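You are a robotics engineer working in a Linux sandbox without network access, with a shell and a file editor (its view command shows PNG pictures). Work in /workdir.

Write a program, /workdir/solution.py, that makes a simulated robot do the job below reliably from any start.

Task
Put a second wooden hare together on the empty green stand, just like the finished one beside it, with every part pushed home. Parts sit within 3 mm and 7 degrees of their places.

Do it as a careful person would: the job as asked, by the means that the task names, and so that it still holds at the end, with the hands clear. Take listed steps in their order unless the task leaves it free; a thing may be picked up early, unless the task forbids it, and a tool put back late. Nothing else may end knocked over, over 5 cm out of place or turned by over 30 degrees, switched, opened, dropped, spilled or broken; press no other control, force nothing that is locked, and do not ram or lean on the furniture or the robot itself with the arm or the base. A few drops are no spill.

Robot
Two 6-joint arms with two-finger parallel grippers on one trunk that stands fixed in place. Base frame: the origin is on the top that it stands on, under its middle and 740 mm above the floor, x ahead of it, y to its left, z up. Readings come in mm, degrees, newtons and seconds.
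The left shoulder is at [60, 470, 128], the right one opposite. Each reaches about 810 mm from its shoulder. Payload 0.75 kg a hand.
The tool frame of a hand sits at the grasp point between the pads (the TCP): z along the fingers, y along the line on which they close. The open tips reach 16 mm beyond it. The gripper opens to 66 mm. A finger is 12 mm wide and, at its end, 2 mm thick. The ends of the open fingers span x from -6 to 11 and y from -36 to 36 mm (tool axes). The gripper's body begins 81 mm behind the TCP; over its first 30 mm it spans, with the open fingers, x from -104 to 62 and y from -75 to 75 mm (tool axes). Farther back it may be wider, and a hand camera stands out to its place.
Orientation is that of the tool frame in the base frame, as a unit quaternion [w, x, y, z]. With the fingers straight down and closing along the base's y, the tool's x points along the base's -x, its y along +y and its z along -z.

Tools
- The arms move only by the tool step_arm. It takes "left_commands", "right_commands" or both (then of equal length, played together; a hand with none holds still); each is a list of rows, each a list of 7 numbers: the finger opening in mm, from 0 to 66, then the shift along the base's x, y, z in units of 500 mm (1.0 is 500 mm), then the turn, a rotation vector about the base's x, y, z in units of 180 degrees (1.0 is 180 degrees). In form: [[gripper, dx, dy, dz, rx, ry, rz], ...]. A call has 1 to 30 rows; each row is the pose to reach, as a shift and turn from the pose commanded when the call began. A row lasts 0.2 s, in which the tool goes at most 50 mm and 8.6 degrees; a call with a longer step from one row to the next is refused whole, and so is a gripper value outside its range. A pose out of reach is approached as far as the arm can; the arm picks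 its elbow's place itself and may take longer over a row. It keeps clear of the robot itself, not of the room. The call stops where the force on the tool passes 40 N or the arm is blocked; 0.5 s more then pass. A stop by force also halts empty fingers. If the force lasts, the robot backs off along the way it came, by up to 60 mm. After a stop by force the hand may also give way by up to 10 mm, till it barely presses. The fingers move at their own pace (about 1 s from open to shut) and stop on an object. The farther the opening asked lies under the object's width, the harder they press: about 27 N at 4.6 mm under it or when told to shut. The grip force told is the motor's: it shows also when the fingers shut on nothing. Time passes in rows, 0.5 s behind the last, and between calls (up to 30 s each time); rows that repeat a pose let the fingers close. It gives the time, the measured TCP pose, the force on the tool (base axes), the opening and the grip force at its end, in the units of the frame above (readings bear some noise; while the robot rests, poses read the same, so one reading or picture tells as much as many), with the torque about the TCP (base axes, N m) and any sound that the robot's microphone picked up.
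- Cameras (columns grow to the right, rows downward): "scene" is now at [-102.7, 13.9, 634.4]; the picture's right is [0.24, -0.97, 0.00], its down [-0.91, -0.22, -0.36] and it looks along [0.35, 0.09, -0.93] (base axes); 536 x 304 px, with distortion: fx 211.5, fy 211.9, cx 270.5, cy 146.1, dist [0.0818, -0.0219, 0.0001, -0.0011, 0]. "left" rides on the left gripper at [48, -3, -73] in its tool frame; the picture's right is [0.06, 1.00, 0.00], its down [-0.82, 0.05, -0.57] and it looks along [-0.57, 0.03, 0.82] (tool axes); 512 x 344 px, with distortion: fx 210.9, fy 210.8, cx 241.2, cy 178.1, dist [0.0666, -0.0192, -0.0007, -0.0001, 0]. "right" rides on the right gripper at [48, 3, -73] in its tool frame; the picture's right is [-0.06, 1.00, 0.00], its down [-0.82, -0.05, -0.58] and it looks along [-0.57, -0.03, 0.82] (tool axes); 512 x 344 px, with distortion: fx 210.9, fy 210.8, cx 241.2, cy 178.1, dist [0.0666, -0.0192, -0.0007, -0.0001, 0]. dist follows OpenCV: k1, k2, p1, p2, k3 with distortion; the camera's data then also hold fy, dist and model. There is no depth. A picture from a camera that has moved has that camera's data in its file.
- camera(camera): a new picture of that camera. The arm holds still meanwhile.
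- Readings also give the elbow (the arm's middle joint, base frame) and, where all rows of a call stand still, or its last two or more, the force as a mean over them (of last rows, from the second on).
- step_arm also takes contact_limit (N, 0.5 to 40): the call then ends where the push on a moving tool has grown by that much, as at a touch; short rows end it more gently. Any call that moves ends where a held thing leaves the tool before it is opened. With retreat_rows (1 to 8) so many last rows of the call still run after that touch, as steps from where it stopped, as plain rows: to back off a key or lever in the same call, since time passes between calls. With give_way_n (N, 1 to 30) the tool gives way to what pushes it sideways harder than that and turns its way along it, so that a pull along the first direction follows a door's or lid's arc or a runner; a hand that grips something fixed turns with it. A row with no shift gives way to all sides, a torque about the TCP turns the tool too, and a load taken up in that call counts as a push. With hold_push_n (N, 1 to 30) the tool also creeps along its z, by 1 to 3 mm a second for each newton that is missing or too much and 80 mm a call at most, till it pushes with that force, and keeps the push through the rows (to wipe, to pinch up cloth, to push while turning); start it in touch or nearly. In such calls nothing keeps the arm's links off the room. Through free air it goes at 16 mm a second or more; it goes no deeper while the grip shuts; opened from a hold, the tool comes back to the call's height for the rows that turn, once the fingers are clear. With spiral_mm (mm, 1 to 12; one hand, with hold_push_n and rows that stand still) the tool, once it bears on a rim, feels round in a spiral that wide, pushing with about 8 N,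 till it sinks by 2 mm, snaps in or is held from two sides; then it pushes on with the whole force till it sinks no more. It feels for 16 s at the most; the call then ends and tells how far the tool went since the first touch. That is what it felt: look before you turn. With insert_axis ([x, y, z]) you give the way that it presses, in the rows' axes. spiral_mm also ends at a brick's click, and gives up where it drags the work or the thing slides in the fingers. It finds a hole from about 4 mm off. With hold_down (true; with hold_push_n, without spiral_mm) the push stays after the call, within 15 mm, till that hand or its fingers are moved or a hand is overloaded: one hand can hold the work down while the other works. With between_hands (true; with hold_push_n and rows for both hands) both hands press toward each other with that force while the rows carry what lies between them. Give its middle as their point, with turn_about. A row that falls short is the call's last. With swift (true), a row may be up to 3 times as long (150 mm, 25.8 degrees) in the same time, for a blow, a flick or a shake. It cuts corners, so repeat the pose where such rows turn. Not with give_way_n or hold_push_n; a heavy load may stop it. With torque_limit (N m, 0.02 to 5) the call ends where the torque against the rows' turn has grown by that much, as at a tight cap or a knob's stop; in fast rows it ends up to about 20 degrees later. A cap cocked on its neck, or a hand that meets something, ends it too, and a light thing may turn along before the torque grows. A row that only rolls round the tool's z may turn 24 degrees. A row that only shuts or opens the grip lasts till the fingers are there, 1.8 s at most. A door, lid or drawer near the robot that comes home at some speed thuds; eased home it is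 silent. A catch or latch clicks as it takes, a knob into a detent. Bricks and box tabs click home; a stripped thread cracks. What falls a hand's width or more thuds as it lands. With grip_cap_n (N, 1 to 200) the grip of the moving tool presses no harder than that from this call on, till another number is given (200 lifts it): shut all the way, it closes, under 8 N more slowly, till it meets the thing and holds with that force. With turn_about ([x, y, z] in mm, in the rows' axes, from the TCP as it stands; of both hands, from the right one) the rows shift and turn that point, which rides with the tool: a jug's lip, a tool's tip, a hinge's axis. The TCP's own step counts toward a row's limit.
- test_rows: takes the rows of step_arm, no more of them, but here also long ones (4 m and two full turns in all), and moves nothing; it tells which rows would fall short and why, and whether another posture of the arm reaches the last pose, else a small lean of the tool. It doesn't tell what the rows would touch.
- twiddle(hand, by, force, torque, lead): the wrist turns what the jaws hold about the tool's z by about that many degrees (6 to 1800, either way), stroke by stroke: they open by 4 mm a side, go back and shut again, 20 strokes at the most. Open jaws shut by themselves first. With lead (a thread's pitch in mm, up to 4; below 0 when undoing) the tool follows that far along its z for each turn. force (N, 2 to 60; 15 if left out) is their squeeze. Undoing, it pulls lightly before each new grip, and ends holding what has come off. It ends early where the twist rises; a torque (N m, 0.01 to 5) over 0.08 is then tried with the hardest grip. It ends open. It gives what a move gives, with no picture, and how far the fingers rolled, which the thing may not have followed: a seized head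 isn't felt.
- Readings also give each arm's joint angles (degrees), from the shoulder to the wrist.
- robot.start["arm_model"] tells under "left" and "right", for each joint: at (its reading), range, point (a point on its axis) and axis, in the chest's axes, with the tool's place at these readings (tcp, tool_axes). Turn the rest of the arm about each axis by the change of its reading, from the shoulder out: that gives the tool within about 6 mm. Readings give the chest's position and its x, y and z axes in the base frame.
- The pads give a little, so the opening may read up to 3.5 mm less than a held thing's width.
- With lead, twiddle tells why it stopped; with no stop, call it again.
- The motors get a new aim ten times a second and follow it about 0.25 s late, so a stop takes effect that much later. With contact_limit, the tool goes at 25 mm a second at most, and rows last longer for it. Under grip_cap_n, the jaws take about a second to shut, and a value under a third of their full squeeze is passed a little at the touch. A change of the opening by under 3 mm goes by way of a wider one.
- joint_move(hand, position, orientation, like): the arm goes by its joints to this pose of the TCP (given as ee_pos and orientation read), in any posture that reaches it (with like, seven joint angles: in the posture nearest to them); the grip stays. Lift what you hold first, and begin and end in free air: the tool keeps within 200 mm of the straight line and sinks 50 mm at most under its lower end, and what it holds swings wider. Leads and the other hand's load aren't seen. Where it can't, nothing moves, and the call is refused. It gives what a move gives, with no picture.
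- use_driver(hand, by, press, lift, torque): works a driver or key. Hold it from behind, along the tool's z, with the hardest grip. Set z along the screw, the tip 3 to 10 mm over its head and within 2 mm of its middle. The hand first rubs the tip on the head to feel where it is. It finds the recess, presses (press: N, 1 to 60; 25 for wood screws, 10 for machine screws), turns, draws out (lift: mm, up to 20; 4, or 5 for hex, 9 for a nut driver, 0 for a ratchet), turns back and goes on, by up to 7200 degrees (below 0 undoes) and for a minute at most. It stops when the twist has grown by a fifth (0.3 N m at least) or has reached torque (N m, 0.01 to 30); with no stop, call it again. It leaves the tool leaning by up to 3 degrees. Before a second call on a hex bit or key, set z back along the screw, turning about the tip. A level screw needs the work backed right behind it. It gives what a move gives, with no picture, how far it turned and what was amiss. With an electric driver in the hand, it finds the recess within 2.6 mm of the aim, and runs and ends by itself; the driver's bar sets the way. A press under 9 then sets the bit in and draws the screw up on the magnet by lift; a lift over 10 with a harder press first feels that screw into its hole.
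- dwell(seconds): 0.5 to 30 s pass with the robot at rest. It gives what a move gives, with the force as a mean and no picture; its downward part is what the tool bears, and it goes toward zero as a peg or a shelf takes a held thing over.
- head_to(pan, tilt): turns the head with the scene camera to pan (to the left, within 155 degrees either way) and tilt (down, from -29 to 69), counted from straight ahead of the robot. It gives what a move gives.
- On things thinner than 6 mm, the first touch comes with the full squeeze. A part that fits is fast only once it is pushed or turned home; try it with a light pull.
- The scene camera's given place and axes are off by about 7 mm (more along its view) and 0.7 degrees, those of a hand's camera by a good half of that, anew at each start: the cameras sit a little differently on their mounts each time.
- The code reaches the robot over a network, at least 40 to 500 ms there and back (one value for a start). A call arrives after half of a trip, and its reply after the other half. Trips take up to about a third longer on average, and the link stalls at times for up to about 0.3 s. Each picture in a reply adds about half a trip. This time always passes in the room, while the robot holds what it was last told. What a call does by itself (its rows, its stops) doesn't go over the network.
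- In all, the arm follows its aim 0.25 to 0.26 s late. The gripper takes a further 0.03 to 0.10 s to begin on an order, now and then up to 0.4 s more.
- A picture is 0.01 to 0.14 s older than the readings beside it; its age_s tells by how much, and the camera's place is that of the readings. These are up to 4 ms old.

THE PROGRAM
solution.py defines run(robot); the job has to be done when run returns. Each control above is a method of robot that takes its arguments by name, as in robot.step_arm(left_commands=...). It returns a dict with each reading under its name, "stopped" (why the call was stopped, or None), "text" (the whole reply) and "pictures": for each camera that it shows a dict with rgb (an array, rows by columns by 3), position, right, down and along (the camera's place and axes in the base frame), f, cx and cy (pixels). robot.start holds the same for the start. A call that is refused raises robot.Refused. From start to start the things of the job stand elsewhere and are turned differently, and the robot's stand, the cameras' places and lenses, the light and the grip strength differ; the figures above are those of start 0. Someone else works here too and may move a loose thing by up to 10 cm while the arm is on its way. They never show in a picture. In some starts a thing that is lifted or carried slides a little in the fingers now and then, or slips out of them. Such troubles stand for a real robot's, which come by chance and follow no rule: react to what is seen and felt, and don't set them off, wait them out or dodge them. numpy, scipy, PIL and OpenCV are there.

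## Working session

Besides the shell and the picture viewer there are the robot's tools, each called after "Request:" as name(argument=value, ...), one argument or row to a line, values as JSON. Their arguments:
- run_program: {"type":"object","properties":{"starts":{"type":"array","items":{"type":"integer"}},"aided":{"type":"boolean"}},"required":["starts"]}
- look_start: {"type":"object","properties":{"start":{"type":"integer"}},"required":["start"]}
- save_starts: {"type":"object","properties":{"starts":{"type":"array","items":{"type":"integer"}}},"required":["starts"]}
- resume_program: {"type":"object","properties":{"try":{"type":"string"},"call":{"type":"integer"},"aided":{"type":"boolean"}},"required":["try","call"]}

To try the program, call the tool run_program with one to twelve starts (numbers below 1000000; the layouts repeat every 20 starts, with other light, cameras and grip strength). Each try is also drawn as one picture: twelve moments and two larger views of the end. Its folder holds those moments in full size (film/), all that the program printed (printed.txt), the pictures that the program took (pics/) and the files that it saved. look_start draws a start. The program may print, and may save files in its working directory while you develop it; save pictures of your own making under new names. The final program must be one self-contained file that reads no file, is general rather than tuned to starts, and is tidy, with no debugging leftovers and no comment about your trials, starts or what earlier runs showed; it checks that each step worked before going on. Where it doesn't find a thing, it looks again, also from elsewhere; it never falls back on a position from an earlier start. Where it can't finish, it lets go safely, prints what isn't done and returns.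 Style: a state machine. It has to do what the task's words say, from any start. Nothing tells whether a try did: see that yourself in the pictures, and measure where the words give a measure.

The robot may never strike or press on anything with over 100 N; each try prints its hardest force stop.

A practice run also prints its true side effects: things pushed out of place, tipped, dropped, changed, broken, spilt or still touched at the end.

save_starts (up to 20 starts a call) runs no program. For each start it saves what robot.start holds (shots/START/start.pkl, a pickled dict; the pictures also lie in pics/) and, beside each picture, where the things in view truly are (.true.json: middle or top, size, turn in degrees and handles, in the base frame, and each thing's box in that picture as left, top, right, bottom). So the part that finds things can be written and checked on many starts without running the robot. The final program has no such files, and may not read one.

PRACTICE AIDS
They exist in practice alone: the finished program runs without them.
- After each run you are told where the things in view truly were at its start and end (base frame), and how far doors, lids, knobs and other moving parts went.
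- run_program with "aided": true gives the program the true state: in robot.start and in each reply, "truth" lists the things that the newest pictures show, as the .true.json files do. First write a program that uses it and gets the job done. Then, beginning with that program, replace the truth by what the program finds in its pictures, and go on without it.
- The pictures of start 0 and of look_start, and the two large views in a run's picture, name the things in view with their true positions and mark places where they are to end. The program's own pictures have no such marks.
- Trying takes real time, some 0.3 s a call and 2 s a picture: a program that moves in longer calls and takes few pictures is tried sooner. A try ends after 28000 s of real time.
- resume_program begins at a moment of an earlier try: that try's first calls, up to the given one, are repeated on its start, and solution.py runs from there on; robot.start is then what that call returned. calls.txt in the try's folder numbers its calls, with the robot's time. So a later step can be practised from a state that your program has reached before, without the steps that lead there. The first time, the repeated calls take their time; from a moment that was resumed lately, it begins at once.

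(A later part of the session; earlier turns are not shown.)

```bash
cd /workdir/src; cat a_geometry.py b_shapes.py c_parts.py
```

```text
"""Puts the second wooden hare together on the empty green stand.

Lengths are in mm, angles in degrees, and poses are 4 x 4 matrices in the base frame.
"""
import copy
from collections import Counter, namedtuple
from dataclasses import dataclass
from functools import cached_property, lru_cache
from itertools import islice, product
from operator import itemgetter

import cv2
import numpy as np
from scipy.interpolate import CubicSpline
from scipy.linalg import block_diag
from scipy.ndimage import gaussian_filter, gaussian_filter1d, maximum_filter, uniform_filter1d
from scipy.optimize import least_squares
from scipy.spatial import ConvexHull
from scipy.spatial.transform import Rotation
from scipy.special import softmax

# ---------------------------------------------------------------- geometry

X, Y, Z = np.eye(3)


def shift(x=0.0, y=0.0, z=0.0):
    pose = np.eye(4)
    pose[:3, 3] = x, y, z
    return pose


def turn(axis, degrees):
    pose = np.eye(4)
    pose[:3, :3] = cv2.Rodrigues(np.asarray(axis, float) * np.radians(degrees))[0]
    return pose


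def frame(rotation, origin):
    pose = shift(*origin)
    pose[:3, :3] = rotation
    return pose


def inverse(pose):
    return frame(pose[:3, :3].T, -pose[:3, :3].T @ pose[:3, 3])


def carry(pose, points):
    return np.asarray(points) @ pose[:3, :3].T + pose[:3, 3]


def rotation_vector(matrix):
    return Rotation.from_matrix(matrix[:3, :3]).as_rotvec(degrees=True)


def nudge(pose, step, pivot=(0, 0, 0)):
    """The pose shifted by step[:3] and turned by step[3:] about a point of its own."""
    rotation = turn(step[3:], 1)[:3, :3] @ pose[:3, :3]
    return frame(rotation, carry(pose, pivot) + step[:3] - rotation @ pivot)


def difference(pose, other, pivot=(0, 0, 0)):
    """The step that nudges other into pose."""
    return np.r_[carry(pose, pivot) - carry(other, pivot), rotation_vector(pose @ inverse(other))]


def norm(vectors):
    return np.linalg.norm(vectors, axis=-1)


def unit(vectors):
    return vectors / np.maximum(norm(vectors), 1e-9)[..., None]


def angle_between(a, b):
    return np.degrees(np.arccos(np.clip(unit(a) @ unit(b), -1, 1)))


def heading(pose):
    return np.degrees(np.arctan2(pose[1, 0], pose[0, 0]))


def levelled(pose):
    return shift(*pose[:2, 3]) @ turn(Z, heading(pose))
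# ---------------------------------------------------------------- shapes

GREEN, RED, BROWN, WOOD, WHITE, BLUE, DARK, PINK, BLACK, GREY, OAK = range(11)
Piece = namedtuple("Piece", "corners paint planes middle radius")
Mark = namedtuple("Mark", "corners paint normals piece")


class Shape:
    """A rigid thing: convex pieces, and marks (holes and patches of paint) drawn on them."""

    def __init__(self, pieces, marks=()):
        loops = [np.asarray(item[0], float) for item in (*pieces, *marks)]
        self.points = np.vstack(loops)
        ends = np.cumsum([0] + [len(loop) for loop in loops])
        spans = [np.arange(a, b) for a, b in zip(ends, ends[1:])]
        self.pieces = []
        for span, (_, paint) in zip(spans, pieces):
            points = self.points[span]
            planes = np.unique(ConvexHull(points).equations.round(4), axis=0)
            middle = (points.min(0) + points.max(0)) / 2
            self.pieces.append(Piece(span, paint, planes, middle, norm(points - middle).max()))
        self.marks = [Mark(span, paint, np.broadcast_to(normals, (len(span), 3)), piece)
                      for span, (_, paint, normals, piece) in zip(spans[len(pieces):], marks)]
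        self.low, self.high = self.points.min(0), self.points.max(0)
        self.middle = (self.low + self.high) / 2
        self.radius = norm(self.points - self.middle).max()

    @cached_property
    def skin(self):
        """Points about 4 mm apart along the edges of the pieces."""
        points = []
        for piece in self.pieces:
            corners = self.points[piece.corners]
            points.append(corners)
            sides = np.unique(np.sort(ConvexHull(corners).simplices[:, [0, 1, 1, 2, 2, 0]].reshape(-1, 2)), axis=0)
            points += [np.linspace(a, b, int(norm(b - a) / 4) + 2) for a, b in corners[sides] if norm(b - a) > 6]
        points = np.vstack(points)
        return points[np.unique((points / 3).round(), axis=0, return_index=True)[1]]

    def distance(self, points, horizon):
        """How near the points come (negative inside), if that is under horizon."""
        points = points[np.maximum(self.low - points, points - self.high).max(1) < horizon]
        for piece in self.pieces:
            near = points[norm(points - piece.middle) < piece.radius + max(horizon, 0)]
            if len(near):
                horizon = min(horizon, (near @ piece.planes[:, :3].T + piece.planes[:, 3]).max(1).min())
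        return horizon


def joined(things):
    """One shape out of several, each at its pose."""
    pieces, marks = [], []
    for shape, pose in things:
        points = carry(pose, shape.points)
        marks += [(points[m.corners], m.paint, m.normals @ pose[:3, :3].T, m.piece + len(pieces)) for m in shape.marks]
        pieces += [(points[piece.corners], piece.paint) for piece in shape.pieces]
    return Shape(pieces, marks)


def resting(shape, up):
    """The pose of a shape that lies with this side up and its middle over the origin."""
    pose = frame(Rotation.align_vectors([Z], [up])[0].as_matrix(), (0, 0, 0))
    return shift(*-carry(pose, shape.middle)) @ pose


def clearance(movers, obstacles, horizon=20.0):
    """The least gap between two lists of placed shapes, if that is under horizon."""
    for shape, pose in movers:
        for other, place in obstacles:
            between = inverse(place) @ pose
            middle = carry(between, shape.middle)
            if norm(middle - middle.clip(other.low, other.high)) < shape.radius + max(horizon, 0):
                horizon = other.distance(carry(between, shape.skin), horizon)
                horizon = shape.distance(carry(inverse(between), other.skin), horizon)
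    return horizon


def rectangle(x, y, length, width=None):
    half = np.array([length, length if width is None else width]) / 2
    return np.array([[1, 1], [-1, 1], [-1, -1], [1, -1]]) * half + [x, y]


def rounded(x0, x1, y0, y1, radii, steps=5):
    arcs = []
    corners = [(x1, y1, 1, 1), (x0, y1, -1, 1), (x0, y0, -1, -1), (x1, y0, 1, -1)]
    for quarter, ((x, y, sx, sy), r) in enumerate(zip(corners, radii)):
        a = (quarter + np.linspace(0, 1, steps + 1)) * np.pi / 2
        arcs.append(np.c_[x - sx * r + r * np.cos(a), y - sy * r + r * np.sin(a)])
    return np.vstack(arcs)


def circle(radius, steps=32):
    a = np.arange(steps) * 2 * np.pi / steps
    return np.c_[np.cos(a), np.sin(a)] * radius


def level(outline, z):
    return np.c_[outline, np.full(len(outline), z)]


def prism(outline, z0, z1):
    return np.vstack([level(outline, z0), level(outline, z1)])


def slab(outline, z0, z1, bevel=0.7):
    """A prism with bevelled rims."""
    tangents = unit(np.roll(outline, -1, 0) - np.roll(outline, 1, 0))
    normals = tangents[:, ::-1] * [1, -1]
    face = outline - bevel * normals * np.sign(np.sum(normals * (outline - outline.mean(0)), 1))[:, None]
    return np.vstack([prism(face, z0, z1), prism(outline, z0 + bevel, z1 - bevel)])


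def box(x0, x1, y0, y1, z0, z1):
    return prism(np.array([[x0, y0], [x1, y0], [x1, y1], [x0, y1]]), z0, z1)


def peg(length, width, root, tip, x=0.0, y=0.0):
    """A square peg with a chamfered tip."""
    shoulder = tip - 1.5 * np.sign(tip - root)
    return np.vstack([prism(rectangle(x, y, length, width), root, shoulder),
                      level(rectangle(x, y, length - 2, width - 2), tip)])


def turned(heights, radii, steps=32):
    return np.vstack([level(circle(r, steps), z) for z, r in zip(heights, radii)])


def barrel(heights, radii, rings=13, steps=32):
    """A turned piece with a smooth profile through these radii."""
    share = -np.cos(np.linspace(0.35, np.pi - 0.35, rings))
    z = np.interp(share, share[[0, -1]], [heights[0], heights[-1]])
    return turned(z, np.sqrt(CubicSpline(heights, np.square(radii))(z)), steps)


def ball(middle, radius, steps=12):
    a = np.linspace(0.2, np.pi - 0.2, steps // 2 + 1)
    return turned(np.cos(a), np.sin(a), steps) * radius + middle


# ---------------------------------------------------------------- the robot's own shapes
# The hand frame has the tool's axes, and its origin midway between the fingertips.

DOWN = turn(Y, 180)
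WRIST = Shape([(piece, BLACK) for piece in (
    box(-33, 20, -76, 76, -118, -94), box(20, 58, -24, 24, -128, -80),
    box(-107, -33, -32, 32, -158, -108), box(-50, 35, -40, 40, -250, -118))])
FOREARM_SHAPE = Shape([(prism(circle(48, 8), -20, 330)[:, [2, 0, 1]], BLACK)])
TRUNK = Shape([(piece, BLACK) for piece in (
    prism(circle(48, 16), 0, 46), prism(circle(34, 12), 46, 108),
    np.vstack([level(circle(24, 8), 108), level(circle(24, 8) - [130, 0], 600)]))])
ARM_BASE = Shape([(prism(circle(115, 12), 0, 30), BLACK), (prism(circle(70, 12), 30, 190), BLACK)])


@lru_cache(256)
def fingers(opening):
    """The tapered ends of both fingers, and their roots."""
    def section(side, z, x0, x1, inner, outer):
        return [[x, side * (opening / 2 + y), z] for x in (x0, x1) for y in (inner, outer)]

    ends, roots = [], []
    for side in (1, -1):
        waist = section(side, -45, -21.2, 14, 4.2, 21.3)
        ends.append((section(side, 0, -5, 5, 0, 1.7) + waist, BLACK))
        roots.append((waist + section(side, -58, -33, 25, 5, 31) + section(side, -95, -33, 25, 6, 32), BLACK))
    return Shape(ends), Shape(roots)


def hand_shapes(hand, opening):
    return [(shape, hand) for shape in (*fingers(round(opening, 1)), WRIST)]


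# ---------------------------------------------------------------- the things of the job
# A part's frame has x to the hare's front, y to its left and z up, as the part sits in the hare.

BOARD_TOP, STAND_TOP = 6.0, 22.0
RACK_SLOTS = shift(-45, 108, 19), shift(-45, 160, 19)


@dataclass(eq=False)
class Grasp:
    hand: np.ndarray
    width: float
    cost: float


@dataclass(eq=False)
class Kind:
    name: str
    shape: Shape
    seats: list                     # its places in the stand's frame
    travel: float                   # how far it slides on or in
    grasps: list
    rests: list                     # sides that may face up, each with the cost of setting it down so
    joint: tuple = (0, 0, 0)        # the point that enters first
    way: tuple = (0, 0, -1)         # the direction in which it goes home
    turns: int = 1                  # how many turns about z fill a seat alike

    def __post_init__(self):
        self.paint, self.way = self.shape.pieces[0].paint, np.array(self.way, float)
        self.grasps = [grasp for grasp in self.grasps
                       if clearance(hand_shapes(grasp.hand, grasp.width + 3), [(self.shape, np.eye(4))], 1) > 0.8]


def hole(x, y, z, length, width=None, facing=Z):
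    return level(rectangle(x, y, length, width), z), DARK, facing, 0


def grasps(centre, across, width, depth, best_lean, leans, cost=0.0):
    """Grasps that close along a line and come from above, leaning about that line.

    The fingertips reach depth beyond the centre. A negative lean lowers the hand's camera.
    """
    result = []
    for closing in (across, -across):
        upright = frame(np.c_[np.cross(Z, closing), closing, -Z], centre)
        result += [Grasp(upright @ turn(Y, lean) @ shift(z=depth), width, cost + ((lean - best_lean) / 30) ** 2)
                   for lean in leans]
    return result


def spins(count):
    return [turn(Z, 360 * k / count) for k in range(count)]


def rolled(angles):
    """The rests of a round thing that lies on its side."""
    return [(turn(Z, angle)[:3, 0], np.inf) for angle in angles]


def make_stand():
    plate = prism(rounded(-48, 48, -60, 60, (30, 30, 24, 24)), BOARD_TOP, STAND_TOP)
    return Shape([(plate, GREEN), (peg(12, 12, STAND_TOP, 47, x=-10), WOOD)], [hole(20, 39.1, STAND_TOP, 8.5)])


def make_board():
    rack = rectangle(-45, 134, 26, 84)
    holders = (45, 168, 26, 32, 8.5, 8.5), (45, 112.5, 30, 24, 17.6, 9.5), (-6, -266.5, 30, 24, 17.6, 9.5)
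    blocks = [(prism(outline, BOARD_TOP, 19), WOOD) for outline in (rack, *(rectangle(*h[:4]) for h in holders))]
    slots = [(level(rectangle(*h[:2], *h[4:]), 19), DARK, Z, k) for k, h in enumerate(holders, 2)]
    return Shape([(box(-95, 95, -330, 330, 0, BOARD_TOP), GREY), *blocks], slots)


def make_feet():
    toe = rounded(13.5, 46, 3, 21, (8.4, 0.5, 0.5, 8.4), 4)
    outlines = [rounded(-15, 13.5, -21, 21, (0.5, 6.6, 6.6, 0.5), 4), toe, toe * [1, -1]]
    shape = Shape([(slab(part, 0, 9, 0.5), WHITE) for part in outlines], [hole(0, 0, 9, 12), hole(0, 0, 0, 12, facing=-Z)])
    holds = [grasp for x, cost in ((2, 0), (12, 0.7), (24, 2), (34, 3))
             for z, extra in ((1.8, 0), (3.5, 0.7), (5, 2))
             for grasp in grasps((x, 0, z), Y, 42, 0, 0, range(-45, 46, 15), cost + extra)]
    return Kind("feet", shape, [shift(-10, 0, 22)], 25, holds, [(Z, 0)])


def make_body():
    trunk = barrel((0, 6, 16, 28, 40, 50, 58, 64), (16.9, 22.75, 26.5, 27.2, 25.75, 22.75, 18, 11.7), 15, 40)
    trunk[:, 1] = trunk[:, 1].clip(-22, 22)
    y, z = (circle(1, 20) * [10.7, 12.2] + [0, 27.6]).T
    belly = np.c_[np.sqrt((27.1 - 0.0075 * (z - 25.5) ** 2) ** 2 - y ** 2), y, z]
    sides = [(level(rectangle(0, 42, 8), 22 * side)[:, [0, 2, 1]], DARK, side * Y, 0) for side in (1, -1)]
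    shape = Shape([(trunk, BROWN), (peg(10, 10, 64, 84), WOOD), (ball((-28, 0, 16), 8.05, 20), WHITE)],
                  [hole(0, 0, 0, 12, facing=-Z), (belly, WHITE, unit(belly * [1, 1, 0]), 0), *sides])
    holds = grasps((0, 0, 36), Y, 44, 8, -15, range(-60, 61, 15))
    for angle in range(-30, 31, 15):
        holds += grasps((0, 0, 33), turn(Z, angle)[:3, 0], 54, 5, 0, range(-60, 61, 15), 4)
    rests = [(Z, 0), (Y, 1), (-Y, 1)] + rolled((0, 45, 135, 180, 225, 315))
    return Kind("body", shape, [shift(-10, 0, 31)], 16, holds, rests)


def make_collar():
    wing = np.array([[x, y, side * z] for x in (13.5, 20.9) for y, z in ((0, 1.2), (13, 3.75)) for side in (1, -1)])
    shape = Shape([(piece, RED) for piece in (slab(circle(15), -4, 4, 1), wing, wing * [1, -1, 1], ball((19.8, 0, 0), 3))],
                  [hole(0, 0, 4, 10), hole(0, 0, -4, 10, facing=-Z)])
    holds = [grasp for angle in (0, -15, 15) for z, extra in ((-2.3, 0), (-1, 0.7), (0.5, 2))
             for grasp in grasps((0, 0, z), turn(Z, angle)[:3, 1], 30, 0, 0, range(-45, 46, 15), extra + abs(angle) / 8)]
    holds += [grasp for z, extra in ((-2.3, 3), (-1, 4)) for grasp in grasps((3, 0, z), X, 36, 0, 0, range(-45, 46, 15), extra)]
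    return Kind("collar", shape, [shift(-10, 0, 99)], 20, holds, [(Z, 0)], (0, 0, -4))


def make_head():
    pieces = [(barrel(np.linspace(0, 34, 5), (14.5, 21.35, 22.8, 21.55, 15.95), 11, 40), BROWN),
              (ball((22.3, 0, 15), 2.9), PINK)]
    for side in (1, -1):
        pieces += [(ball((20.9, 3.8 * side, 10.7), np.array([2.8, 5.3, 3.7])), WHITE),
                   (ball((20.1, 8.7 * side, 22), np.array([1.85, 1.85, 2.4])), DARK)]
    shape = Shape(pieces, [hole(0, 0, 0, 10, facing=-Z), hole(0, 9.5, 34, 6, 8), hole(0, -9.5, 34, 6, 8)])
    holds = [grasp for angle in range(-45, 46, 15)
             for grasp in grasps((0, 0, 18), turn(Z, angle)[:3, 1], 46, 8, -15, range(-60, 61, 15), abs(angle) / 45)]
    holds += grasps((0, 0, 17), Y, 46, 6, 0, (-135, -120, 120, 135))
    rests = [(Z, 0), (-Z, 1), (X, 6)] + rolled(range(60, 360, 60))
    return Kind("head", shape, [shift(-10, 0, 103)], 12, holds, rests)


def make_ear():
    def leaf(profile):
        return np.array(profile + [(-y, z) for y, z in profile[::-1]])

    blade = leaf([(5.8, 0), (7.95, 25), (7.5, 32), (2.7, 50.1), (0.7, 52)])
    inside = leaf([(2.1, 7.7), (4.5, 27.2), (3.8, 33), (0.9, 44.6)])
    shape = Shape([(slab(blade, -2.95, 2.95, 0.6)[:, [2, 0, 1]], BROWN), (peg(5.8, 8, 0, -11), WOOD)],
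                  [(level(inside, 3)[:, [2, 0, 1]], PINK, X, 0)])
    holds = grasps((0, 0, 28), X, 6, 8, -15, range(-60, 61, 15)) + grasps((0, 0, 28), Y, 16, 8, -15, range(-60, 61, 15), 1)
    for x in (-2, 2):
        holds += grasps((x, 0, 28), Y, 16, 0, 0, (-60, -45, -30, 30, 45, 60), 3)
    return Kind("ear", shape, [shift(-10, -9.5, 137), shift(-10, 9.5, 137)], 11, holds, [(X, 0), (-X, 0)], (0, 0, -11))


def make_arm():
    plate = rounded(-8.55, 8.55, -30.8, 9, (8, 8, 4.6, 4.6), 4)
    plate[:, 0] *= np.interp(plate[:, 1], (-26, 1), (0.925, 1))
    shape = Shape([(slab(plate, 0, 8.8, 0.6)[:, [0, 2, 1]], BROWN), (peg(8, 8, 0, -12)[:, [0, 2, 1]], WOOD)])
    holds = grasps((0, 4.4, -25), Y, 9, 2, 0, (-60, -50, -45, -40, 40, 45, 50, 60), 4)
    for y, side in ((6, 1), (4, -1)):
        for grasp in grasps((0, y, -7), X, 17, 0, 0, range(-75, 76, 15)):
            outward = np.degrees(np.arcsin(-grasp.hand[1, 2]))
            if (outward + 1) * side > 0:
                holds.append(Grasp(grasp.hand, grasp.width, min(((outward - 30) / 30) ** 2, 3) + (grasp.hand[1, 0] < 0)))
    seats = [shift(-10, 22, 73), shift(-10, -22, 73) @ turn(Z, 180)]
    rests = [(Z, 2), (X, 0), (-X, 0), (-Y, 0), (Y + 0.45 * Z, 0)]
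    return Kind("arm", shape, seats, 12, holds, rests, (0, -12, 0), (0, -1, 0))


def make_egg():
    profile = CubicSpline((0, 3.3, 8.4, 15, 21.7, 28.4, 33.4), np.square((5.9, 9.7, 12, 12.95, 11.85, 8.6, 2)))
    bands = (0, 1.5, 4, 7, 10.7), (10.7, 13.1), (13.1, 16, 19), (19, 21.2), (21.2, 24, 26.5, 28.8, 30.8, 32.2, 33.1, 33.4)
    pieces = [(turned(band, np.sqrt(profile(band)), 28), (BLUE, WHITE)[k % 2]) for k, band in enumerate(bands)]
    shape = Shape(pieces + [(peg(8, 8, 0, -10), WOOD)])
    holds = [grasp for angle in range(0, 180, 15)
             for grasp in grasps((0, 0, 15), turn(Z, angle)[:3, 1], 26, 7, -30, range(-60, 61, 15))]
    return Kind("egg", shape, [shift(20, 39, 21.7)], 10, holds, [(Z, 2)] + rolled((0, 30, 60)), (0, 0, -10), turns=4)


STAND, BOARD = make_stand(), make_board()
FEET, EGG, BODY, ARM, COLLAR, HEAD, EAR = KINDS = (
    make_feet(), make_egg(), make_body(), make_arm(), make_collar(), make_head(), make_ear())
NEEDS = {BODY: FEET, ARM: BODY, COLLAR: BODY, HEAD: COLLAR, EAR: HEAD}
HOSTS = {ARM: BODY, COLLAR: BODY, HEAD: BODY, EAR: HEAD}
EGG_SHELL, EGG_PEG = (Shape([(EGG.shape.points[piece.corners], piece.paint) for piece in pieces])
                      for pieces in (EGG.shape.pieces[:-1], EGG.shape.pieces[-1:]))
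UNKNOWN_PART = Shape([(prism(circle(32, 12), 0, 90), BROWN)])


def assembly(fitted):
    """The stand with these seats filled: pairs of a kind and the number of its seat."""
    return joined([(STAND, np.eye(4))] + [(kind.shape, kind.seats[number]) for kind, number in fitted])


FINISHED_HARE = assembly([(kind, number) for kind in KINDS for number in range(len(kind.seats))])


def pokes():
    """Poses of the shut hand, in an arm's frame, in which the fingertips touch the arm's outer face."""
    hands = [shift(z=-5) @ turn(Z, swing) @ turn(X, -lean) @ DOWN @ spin
             for swing in (-30, 0, 30) for lean in (45, 60) for spin in spins(4)]
    return [Grasp(shift(y=ARM.shape.high[1] - carry(hand, fingers(0)[0].points)[:, 1].min()) @ hand, 0, 0) for hand in hands]
```

```bash
cd /workdir/src; cat d_vision.py
```

```text
# ---------------------------------------------------------------- vision

Outline = namedtuple("Outline", "points pixels normals inner outer ends")
Fit = namedtuple("Fit", "pose score information count")
BOARD_TINT = np.array([0.08, 0.12])
# One row for each paint: weights of the colour terms in Picture.paints.
PAINT_WEIGHTS = np.array([
    [-1.62, -7.02, 4.43, -0.17, -1.13, -1.42, 1.05, -3.27, 0.49, 0.46, 0.55],
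    [-3.99, 2.05, -1.35, 2.30, 1.84, 1.65, -1.98, 0.04, 0.78, 0.30, -0.56],
    [-2.47, 6.04, -1.21, -0.06, -2.22, 4.76, -1.52, 3.25, -1.63, -0.23, -0.31],
    [-3.32, 2.33, 4.37, -0.13, -1.24, -2.06, 1.93, -0.56, 1.78, 0.16, -0.09],
    [2.10, 1.72, 2.12, 2.95, -0.90, -0.96, -4.15, -1.02, -4.39, -0.64, -0.16],
    [5.06, -6.92, -7.22, -0.53, 1.13, 2.35, 1.90, 0.36, -0.28, -1.13, -0.20],
    [2.38, -3.96, -3.54, 0.51, 2.84, -0.25, 2.19, -0.23, 0.91, -0.31, -1.51],
    [-1.91, 6.93, -4.07, 0.18, -0.66, -0.23, -0.85, 0.90, -2.16, -0.62, 0.52],
    [4.36, -2.75, -4.67, -6.27, 0.67, -0.43, 3.33, 0.81, 2.79, 1.45, 2.41],
    [1.70, -4.78, 7.25, 0.83, 1.86, -0.51, -2.57, -0.43, 0.49, -0.09, -0.12],
    [-2.29, 6.36, 3.90, 0.39, -2.20, -2.91, 0.66, 0.16, 1.23, 0.65, -0.52]], np.float32)


class Picture:
    """A camera picture with its lens and pose, the shapes that ride with the camera, and those that stood by."""

    def __init__(self, data, tint=BOARD_TINT):
        self.image = data["rgb"].astype(np.float32)
        self.size = np.array(self.image.shape[1::-1])
        self.focus = np.array([data["f"], data.get("fy", data["f"])])
        self.centre = np.array([data["cx"], data["cy"]])
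        self.lens = data.get("dist", np.zeros(5))
        axes = Rotation.from_matrix(np.c_[data["right"], data["down"], data["along"]])
        self.pose = frame(axes.as_matrix(), data["position"])
        self.arm, self.riders, self.bystanders = None, [], []
        self.balance(tint)

    def colours(self):
        """Red against green, green against blue, and brightness, all as logarithms."""
        red, green, blue = np.log(cv2.GaussianBlur(self.image, (0, 0), 0.6) + 8).transpose(2, 0, 1)
        return red - green, green - blue, (red + green + blue) / 3

    def balance(self, tint):
        """Works out how likely each paint is at each pixel, from 0 to 255, given the tint that the grey board has."""
        a, b, light = self.colours()
        cast = np.float32(tint - BOARD_TINT)
        a, b, c, local = (a - cast[0]) * 4, (b - cast[1]) * 4, (light - 4.4) * 1.5, light - cv2.blur(light, (55, 55))
        terms = np.array([np.ones_like(a), a, b, c, a * a, a * b, b * b, a * c, b * c, c * c, local * 3])
        self.paints = np.uint8(255 * softmax(np.tensordot(PAINT_WEIGHTS, terms, 1), axis=0))

    def project(self, points):
        """Pixels of points given in the camera's frame."""
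        k1, k2, p1, p2, k3 = self.lens
        x, y = points[..., 0] / points[..., 2], points[..., 1] / points[..., 2]
        r = np.minimum(x * x + y * y, 2.6)
        gain = 1 + r * (k1 + r * (k2 + r * k3))
        u = x * gain + 2 * p1 * x * y + p2 * (r + 2 * x * x)
        v = y * gain + p1 * (r + 2 * y * y) + 2 * p2 * x * y
        return np.stack([u, v], -1) * self.focus + self.centre

    def pixels(self, points):
        local = carry(inverse(self.pose), points)
        local[..., 2] = np.maximum(local[..., 2], 5)
        return self.project(local)

    def rays(self, pixels):
        pixels = np.asarray(pixels, float)
        rays = np.concatenate([(pixels - self.centre) / self.focus, np.ones_like(pixels[..., :1])], -1)
        for _ in range(6):
            rays[..., :2] -= (self.project(rays) - pixels) / self.focus
        return rays @ self.pose[:3, :3].T

    def on_level(self, pixels, z):
        rays, eye = self.rays(pixels), self.pose[:3, 3]
        return eye + rays * (z - eye[2]) / np.minimum(rays[..., 2:], -1e-3)

    def blockers(self):
        """The parts of the robot that may hide something."""
        return [(shape, self.pose @ pose) for shape, pose in self.riders] + self.bystanders

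    def holds(self, pixels, margin=3):
        return ((pixels > margin) & (pixels < self.size - 1 - margin)).all(-1)


def sample(image, pixels):
    pixels = pixels.astype(np.float32)
    return cv2.remap(image, pixels[..., 0], pixels[..., 1], cv2.INTER_CUBIC, borderMode=cv2.BORDER_REPLICATE)


def ray_depth(piece, eye, targets):
    """Where the rays from eye enter a convex piece: 1 is at the target, inf is a miss."""
    result = np.full(len(targets), np.inf)
    rays = targets - eye
    near = norm(np.cross(unit(rays), piece.middle - eye)) < piece.radius
    if near.any():
        slope = rays[near] @ piece.planes[:, :3].T
        where = -(piece.planes[:, :3] @ eye + piece.planes[:, 3]) / np.where(slope == 0, 1e-9, slope)
        first = np.where(slope < 0, where, -np.inf).max(1)
        last = np.where(slope >= 0, where, np.inf).min(1)
        result[near] = np.where((first < last) & (last > 0), first, np.inf)
    return result


def walk(corners, local, pixels, usable, spacing):
    """Even samples round a loop: its two corners, the blend of them and the outward normal."""
    following = np.roll(corners, -1)
    a, b = pixels[corners], pixels[following]
    lengths = norm(b - a) + 1e-9
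    marks = np.r_[0, np.cumsum(lengths)]
    count = int(min(marks[-1] / spacing, 400)) + 1
    along = (np.arange(count) + 0.5) * marks[-1] / count
    side = np.searchsorted(marks, along) - 1
    share = (along - marks[side]) / lengths[side]
    first, second = corners[side], following[side]
    blend = share * local[first, 2] / (share * local[first, 2] + (1 - share) * local[second, 2])
    winding = np.sign(np.sum(a[:, 0] * b[:, 1] - a[:, 1] * b[:, 0]))
    normals = (b - a)[side, ::-1] * [winding, -winding] / lengths[side, None]
    return np.c_[first, second, blend, normals][usable[first] & usable[second] & (marks[-1] > 6)]


def outline(picture, shape, pose, others=(), spacing=2.0):
    """Samples on those edges of the shape that the picture should show."""
    to_camera = inverse(picture.pose) @ pose
    eye = inverse(to_camera)[:3, 3]
    local = carry(to_camera, shape.points)
    usable = local[:, 2] > 8
    local[:, 2] = np.maximum(local[:, 2], 8)
    pixels = picture.project(local)
    flat = (local[:, :2] / local[:, 2:]).astype(np.float32)
    loops = []
    for index, piece in enumerate(shape.pieces):
        hull = cv2.convexHull(flat[piece.corners], returnPoints=False)[:, 0]
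        loops.append((piece.corners[hull], index, piece.paint, -1))
    for mark in shape.marks:
        facing = np.sum(unit(eye - shape.points[mark.corners]) * mark.normals, 1) > 0.25
        usable[mark.corners] &= facing
        if facing.any():
            loops.append((mark.corners, mark.piece, mark.paint, shape.pieces[mark.piece].paint))
    rows = [walk(loop[0], local, pixels, usable, spacing) for loop in loops]
    owner, inner, outer = np.repeat([loop[1:] for loop in loops], [len(r) for r in rows], 0).T
    rows = np.vstack(rows)
    ends, blend, normals = rows[:, :2].astype(int), rows[:, 2:3], rows[:, 3:]
    points = shape.points[ends[:, 0]] * (1 - blend) + shape.points[ends[:, 1]] * blend
    local = carry(to_camera, points)
    pixels = picture.project(local)
    keep = picture.holds(pixels) & (norm(local[:, :2]) < 1.5 * local[:, 2])

    beside = carry(picture.pose, local + level(normals, 0) * local[:, 2:] * 0.8 / picture.focus[0])
    limit = 1 - 1.5 / norm(local)
    behind = np.where(outer >= 0, -np.inf, np.inf)
    for number, (thing, place) in enumerate([(shape, pose), *others, *picture.blockers()]):
        if number and thing is shape and place is pose:
            continue
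        back = inverse(place)
        eye, targets = carry(back, picture.pose[:3, 3]), carry(back, beside)
        if not np.any(norm(np.cross(unit(targets - eye), thing.middle - eye)) < thing.radius):
            continue
        for index, piece in enumerate(thing.pieces):
            depth = ray_depth(piece, eye, targets)
            if number == 0:
                depth[owner == index] = np.inf
            keep &= depth > limit
            nearer = depth < behind
            behind[nearer], outer[nearer] = depth[nearer], piece.paint
    keep &= outer != inner
    return Outline(points[keep], pixels[keep], normals[keep], inner[keep], outer[keep], rows[keep, :3])


def find_edges(picture, edges, reach):
    """How far outside each sample the picture's edge lies, and how convincing it is."""
    steps = np.arange(-reach - 3, reach + 3.01, 0.5)
    across = edges.pixels[:, None] + steps[:, None] * edges.normals[:, None]
    tangents = edges.normals[:, None, ::-1] * [1, -1]
    colours = sum(sample(picture.image, across + k * tangents) for k in (-0.8, 0, 0.8)) / 3
    slope = 2 * norm(gaussian_filter1d(colours, 1.2, axis=1, order=1))
    contrast = slope / (gaussian_filter1d(colours.mean(2), 2, axis=1) + 25)
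    inside = np.zeros(slope.shape)
    for paints, weight in ((edges.inner, 1.0), (edges.outer, -0.7)):
        for paint in np.unique(paints[paints >= 0]):
            inside[paints == paint] += weight / 255 * sample(picture.paints[paint], across[paints == paint])
    inside = uniform_filter1d(inside, 4, axis=1)
    quality = np.zeros(slope.shape)
    quality[:, 4:-4] = np.clip(0.2 + inside[:, :-8] - inside[:, 8:], 0.02, 1)
    quality[:, 1:-1] *= (slope[:, 1:-1] > slope[:, :-2]) & (slope[:, 1:-1] >= slope[:, 2:])
    quality *= contrast / (contrast + 0.08) * (np.abs(steps) <= reach)
    best = np.argmax(quality * np.exp(-0.5 * (steps / reach) ** 2), 1).clip(1, len(steps) - 2)
    before, peak, after = (slope[np.arange(len(best)), best + k] for k in (-1, 0, 1))
    fine = np.clip((before - after) / np.minimum(before - 2 * peak + after, -1e-6), -2, 2)
    return steps[best] + fine / 4, quality[np.arange(len(best)), best]


def leverage(picture, edges, pose, pivot):
    """Pixels by which each edge sample moves outward for each component of a nudge."""
    points = carry(pose, edges.points)
    local = carry(inverse(picture.pose), points)
    normals = edges.normals * picture.focus
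    pull = np.c_[normals, -np.sum(normals * local[:, :2], 1) / local[:, 2]] / local[:, 2:]
    pull = pull @ picture.pose[:3, :3].T
    return np.c_[pull, np.radians(np.cross(points - carry(pose, pivot), pull))]


def stiffness(spread, axes=np.eye(4)):
    """Information matrix of a pose known to within spread, along and about the given axes."""
    basis = np.kron(np.eye(2), axes[:3, :3])
    return basis @ np.diag(np.array(spread, float) ** -2) @ basis.T


def loosened(information, spread):
    """What is left of an information matrix under a further doubt of this spread."""
    return np.linalg.inv(np.linalg.inv(information) + np.diag(np.square(spread)))


def doubt(picture, reference):
    """Information matrix of a picture's pose against that of another: nearby postures agree best."""
    same_arm = picture.arm is not None and picture.arm is reference.arm
    spread = min(1.8, 0.05 + 0.015 * np.abs(picture.joints - reference.joints).sum()) if same_arm else 1.8
    return stiffness(spread * np.array([1, 1, 1, 0.2, 0.2, 0.2]))


def fit_together(pictures, guesses, others=(), reaches=(6, 4, 2.5, 1.5)):
    """Draws the edges of some shapes onto those of the pictures.

    A guess is a shape, a pose and a prior that holds it near that pose. The last picture is taken to be
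    where it says; the others may be a little off.
    """
    shapes, expected, priors = zip(*guesses)
    count, pivot = len(shapes), carry(expected[0], shapes[0].middle)
    prior = block_diag(*priors, *(doubt(picture, pictures[-1]) for picture in pictures[:-1]))
    state, poses = np.zeros((count + len(pictures), 6)), list(expected)
    for reach in reaches:
        rows = []
        for slot, picture in enumerate(pictures, count):
            error = nudge(np.eye(4), state[slot], pivot)
            placed = [(shape, error @ pose) for shape, pose in zip(shapes, poses)]
            for index, (shape, pose) in enumerate(placed):
                edges = outline(picture, shape, pose, [*placed, *others])
                lever = np.zeros((len(edges.points), *state.shape))
                if len(lever):
                    lever[:, index] = leverage(picture, edges, pose, shape.middle)
                    lever[:, slot] = leverage(picture, edges, pose, carry(inverse(pose), pivot))
                    rows.append(np.c_[lever[:, :-1].reshape(len(lever), -1), *find_edges(picture, edges, reach),
                                      np.full(len(lever), index)])
        if sum(map(len, rows)) < 12:
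            return [Fit(pose, 0.0, prior, 0) for _, pose, prior in guesses]
        rows = np.vstack(rows)
        lever, (offsets, quality, owner) = rows[:, :-3], rows[:, -3:].T
        step, scale = np.zeros(len(prior)), max(0.35, reach / 4)
        for power in (1, 1, 2, 2, 2):
            weights = quality / (1 + ((offsets - lever @ step) / scale) ** 2) ** power / (2 * scale) ** 2
            information = lever.T @ (lever * weights[:, None])
            step = np.linalg.solve(information + prior, lever.T @ (weights * offsets) - prior @ state[:-1].ravel())
        state[:-1] += step.reshape(-1, 6)
        poses = [nudge(pose, change, shape.middle) for pose, change, shape in zip(expected, state, shapes)]
    merit = quality * np.exp(-0.5 * ((offsets - lever @ step) / 0.7) ** 2)
    counts = np.bincount(owner.astype(int), minlength=count)
    return [Fit(poses[k], merit[owner == k].sum() / max(counts[k], 1), (information + prior)[6 * k:, 6 * k:][:6, :6], counts[k])
            for k in range(count)]


def fit(pictures, shape, pose, prior, others=(), reaches=(6, 4, 2.5, 1.5)):
    return fit_together(pictures, [(shape, pose, prior)], others, reaches)[0]


def best_fit(pictures, shape, poses, prior, others=(), reaches=(6, 4, 2.5, 1.5, 1.5)):
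    return max((fit(pictures, shape, pose, prior, others, reaches) for pose in poses), key=evidence)


def evidence(found):
    """Edges that were found count for a fit, and edges that are missing against it."""
    return found.count * (found.score - 0.25)


def grid(reach, step):
    """Level offsets within reach."""
    steps = np.arange(-(reach // step), reach // step + 1) * step
    offsets = level(np.stack(np.meshgrid(steps, steps), -1).reshape(-1, 2), 0)
    return offsets[norm(offsets) <= reach]


def cloud(reach, step):
    """Offsets within reach, in all directions."""
    offsets = np.vstack([grid(reach, step) + k * step * Z for k in range(-int(reach / step), int(reach / step) + 1)])
    return offsets[norm(offsets) <= reach]


def slide(pictures, shape, pose, offsets, others=(), band=2.0):
    """Shifts a pose to where the paints change across its outline as they should. Returns merit and pose."""
    middle = carry(pose, shape.middle)
    merit = np.zeros(len(offsets))
    for picture in pictures:
        edges = outline(picture, shape, pose, others, 3.0)
        moved = picture.pixels(carry(pose, edges.points) + offsets[:, None])
        depth = max(1.2, band * picture.focus[0] / norm(middle - picture.pose[:3, 3]))
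        for side in (1, -1):
            u, v = (moved - side * depth * edges.normals).round().clip(0, picture.size - 1).astype(int).transpose(2, 0, 1)
            merit += side / 255 * picture.paints[edges.inner, v, u].sum(1)
        merit -= 0.25 * len(edges.inner)
    return merit.max(), shift(*offsets[merit.argmax()]) @ pose


def shortlist(pictures, shape, poses, offsets, count, others=(), band=2.0):
    """Those poses that match the paints best, each slid to its best offset."""
    ranked = sorted((slide(pictures, shape, pose, offsets, others, band) for pose in poses), key=itemgetter(0), reverse=True)
    return [pose for _, pose in ranked[:count]]


def board_tint(pictures, board):
    """The tint with which a camera shows the grey board."""
    spots = carry(board, grid(330, 15) * [0.25, 1, 0] + [0, 0, BOARD_TOP])
    tints = []
    for picture in pictures:
        pixels = picture.pixels(spots)
        u, v = pixels[picture.holds(pixels)].astype(int).T
        a, b, light = (colour[v, u] for colour in picture.colours())
        tints.append(np.c_[a, b][(light > 4.4) & (np.abs(a - BOARD_TINT[0]) < 0.2)])
    tints = np.vstack(tints)
    return np.median(tints, 0) if len(tints) > 50 else BOARD_TINT


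def triangulate(pictures, paint, near, size):
    """The point in space, near a given one, at which all pictures show a patch of this paint and size."""
    points = near + np.vstack([grid(40, 4) + height * Z for height in range(-12, 70, 4)])
    votes = 1
    for picture in pictures:
        blur = size / 2 * picture.focus[0] / norm(near - picture.pose[:3, 3])
        votes = votes * sample(gaussian_filter(np.float32(picture.paints[paint]), blur), picture.pixels(points)[None])[0]
    return points[votes.argmax()]


def cover(picture, things):
    """A mask of the pixels that these things take up, leaving out flat ground."""
    mask = np.zeros(picture.image.shape[:2], np.uint8)
    for shape, pose in things:
        points = carry(pose, shape.points)
        pixels, ahead = picture.pixels(points).clip(-9000, 9000), carry(inverse(picture.pose), points)[:, 2] > 5
        for piece in shape.pieces:
            if piece.paint not in (GREEN, GREY) and ahead[piece.corners].any():
                cv2.fillConvexPoly(mask, cv2.convexHull(np.int32(pixels[piece.corners].round())), 1)
    return mask


def vote(pictures, paints, points, known):
    """For each paint, how much of it the pictures show at each point of a field, where no known thing is in the way."""
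    votes, voters = 0, 0.3
    for picture in pictures:
        pixels = picture.pixels(points)
        free = 1 - cv2.dilate(cover(picture, known + picture.blockers()), np.ones((5, 5)))
        weight = picture.holds(pixels) * sample(np.float32(free), pixels).clip(0, 1)
        votes = votes + weight / 255 * np.array([sample(picture.paints[paint], pixels) for paint in paints])
        voters = voters + weight
    return votes / voters
```

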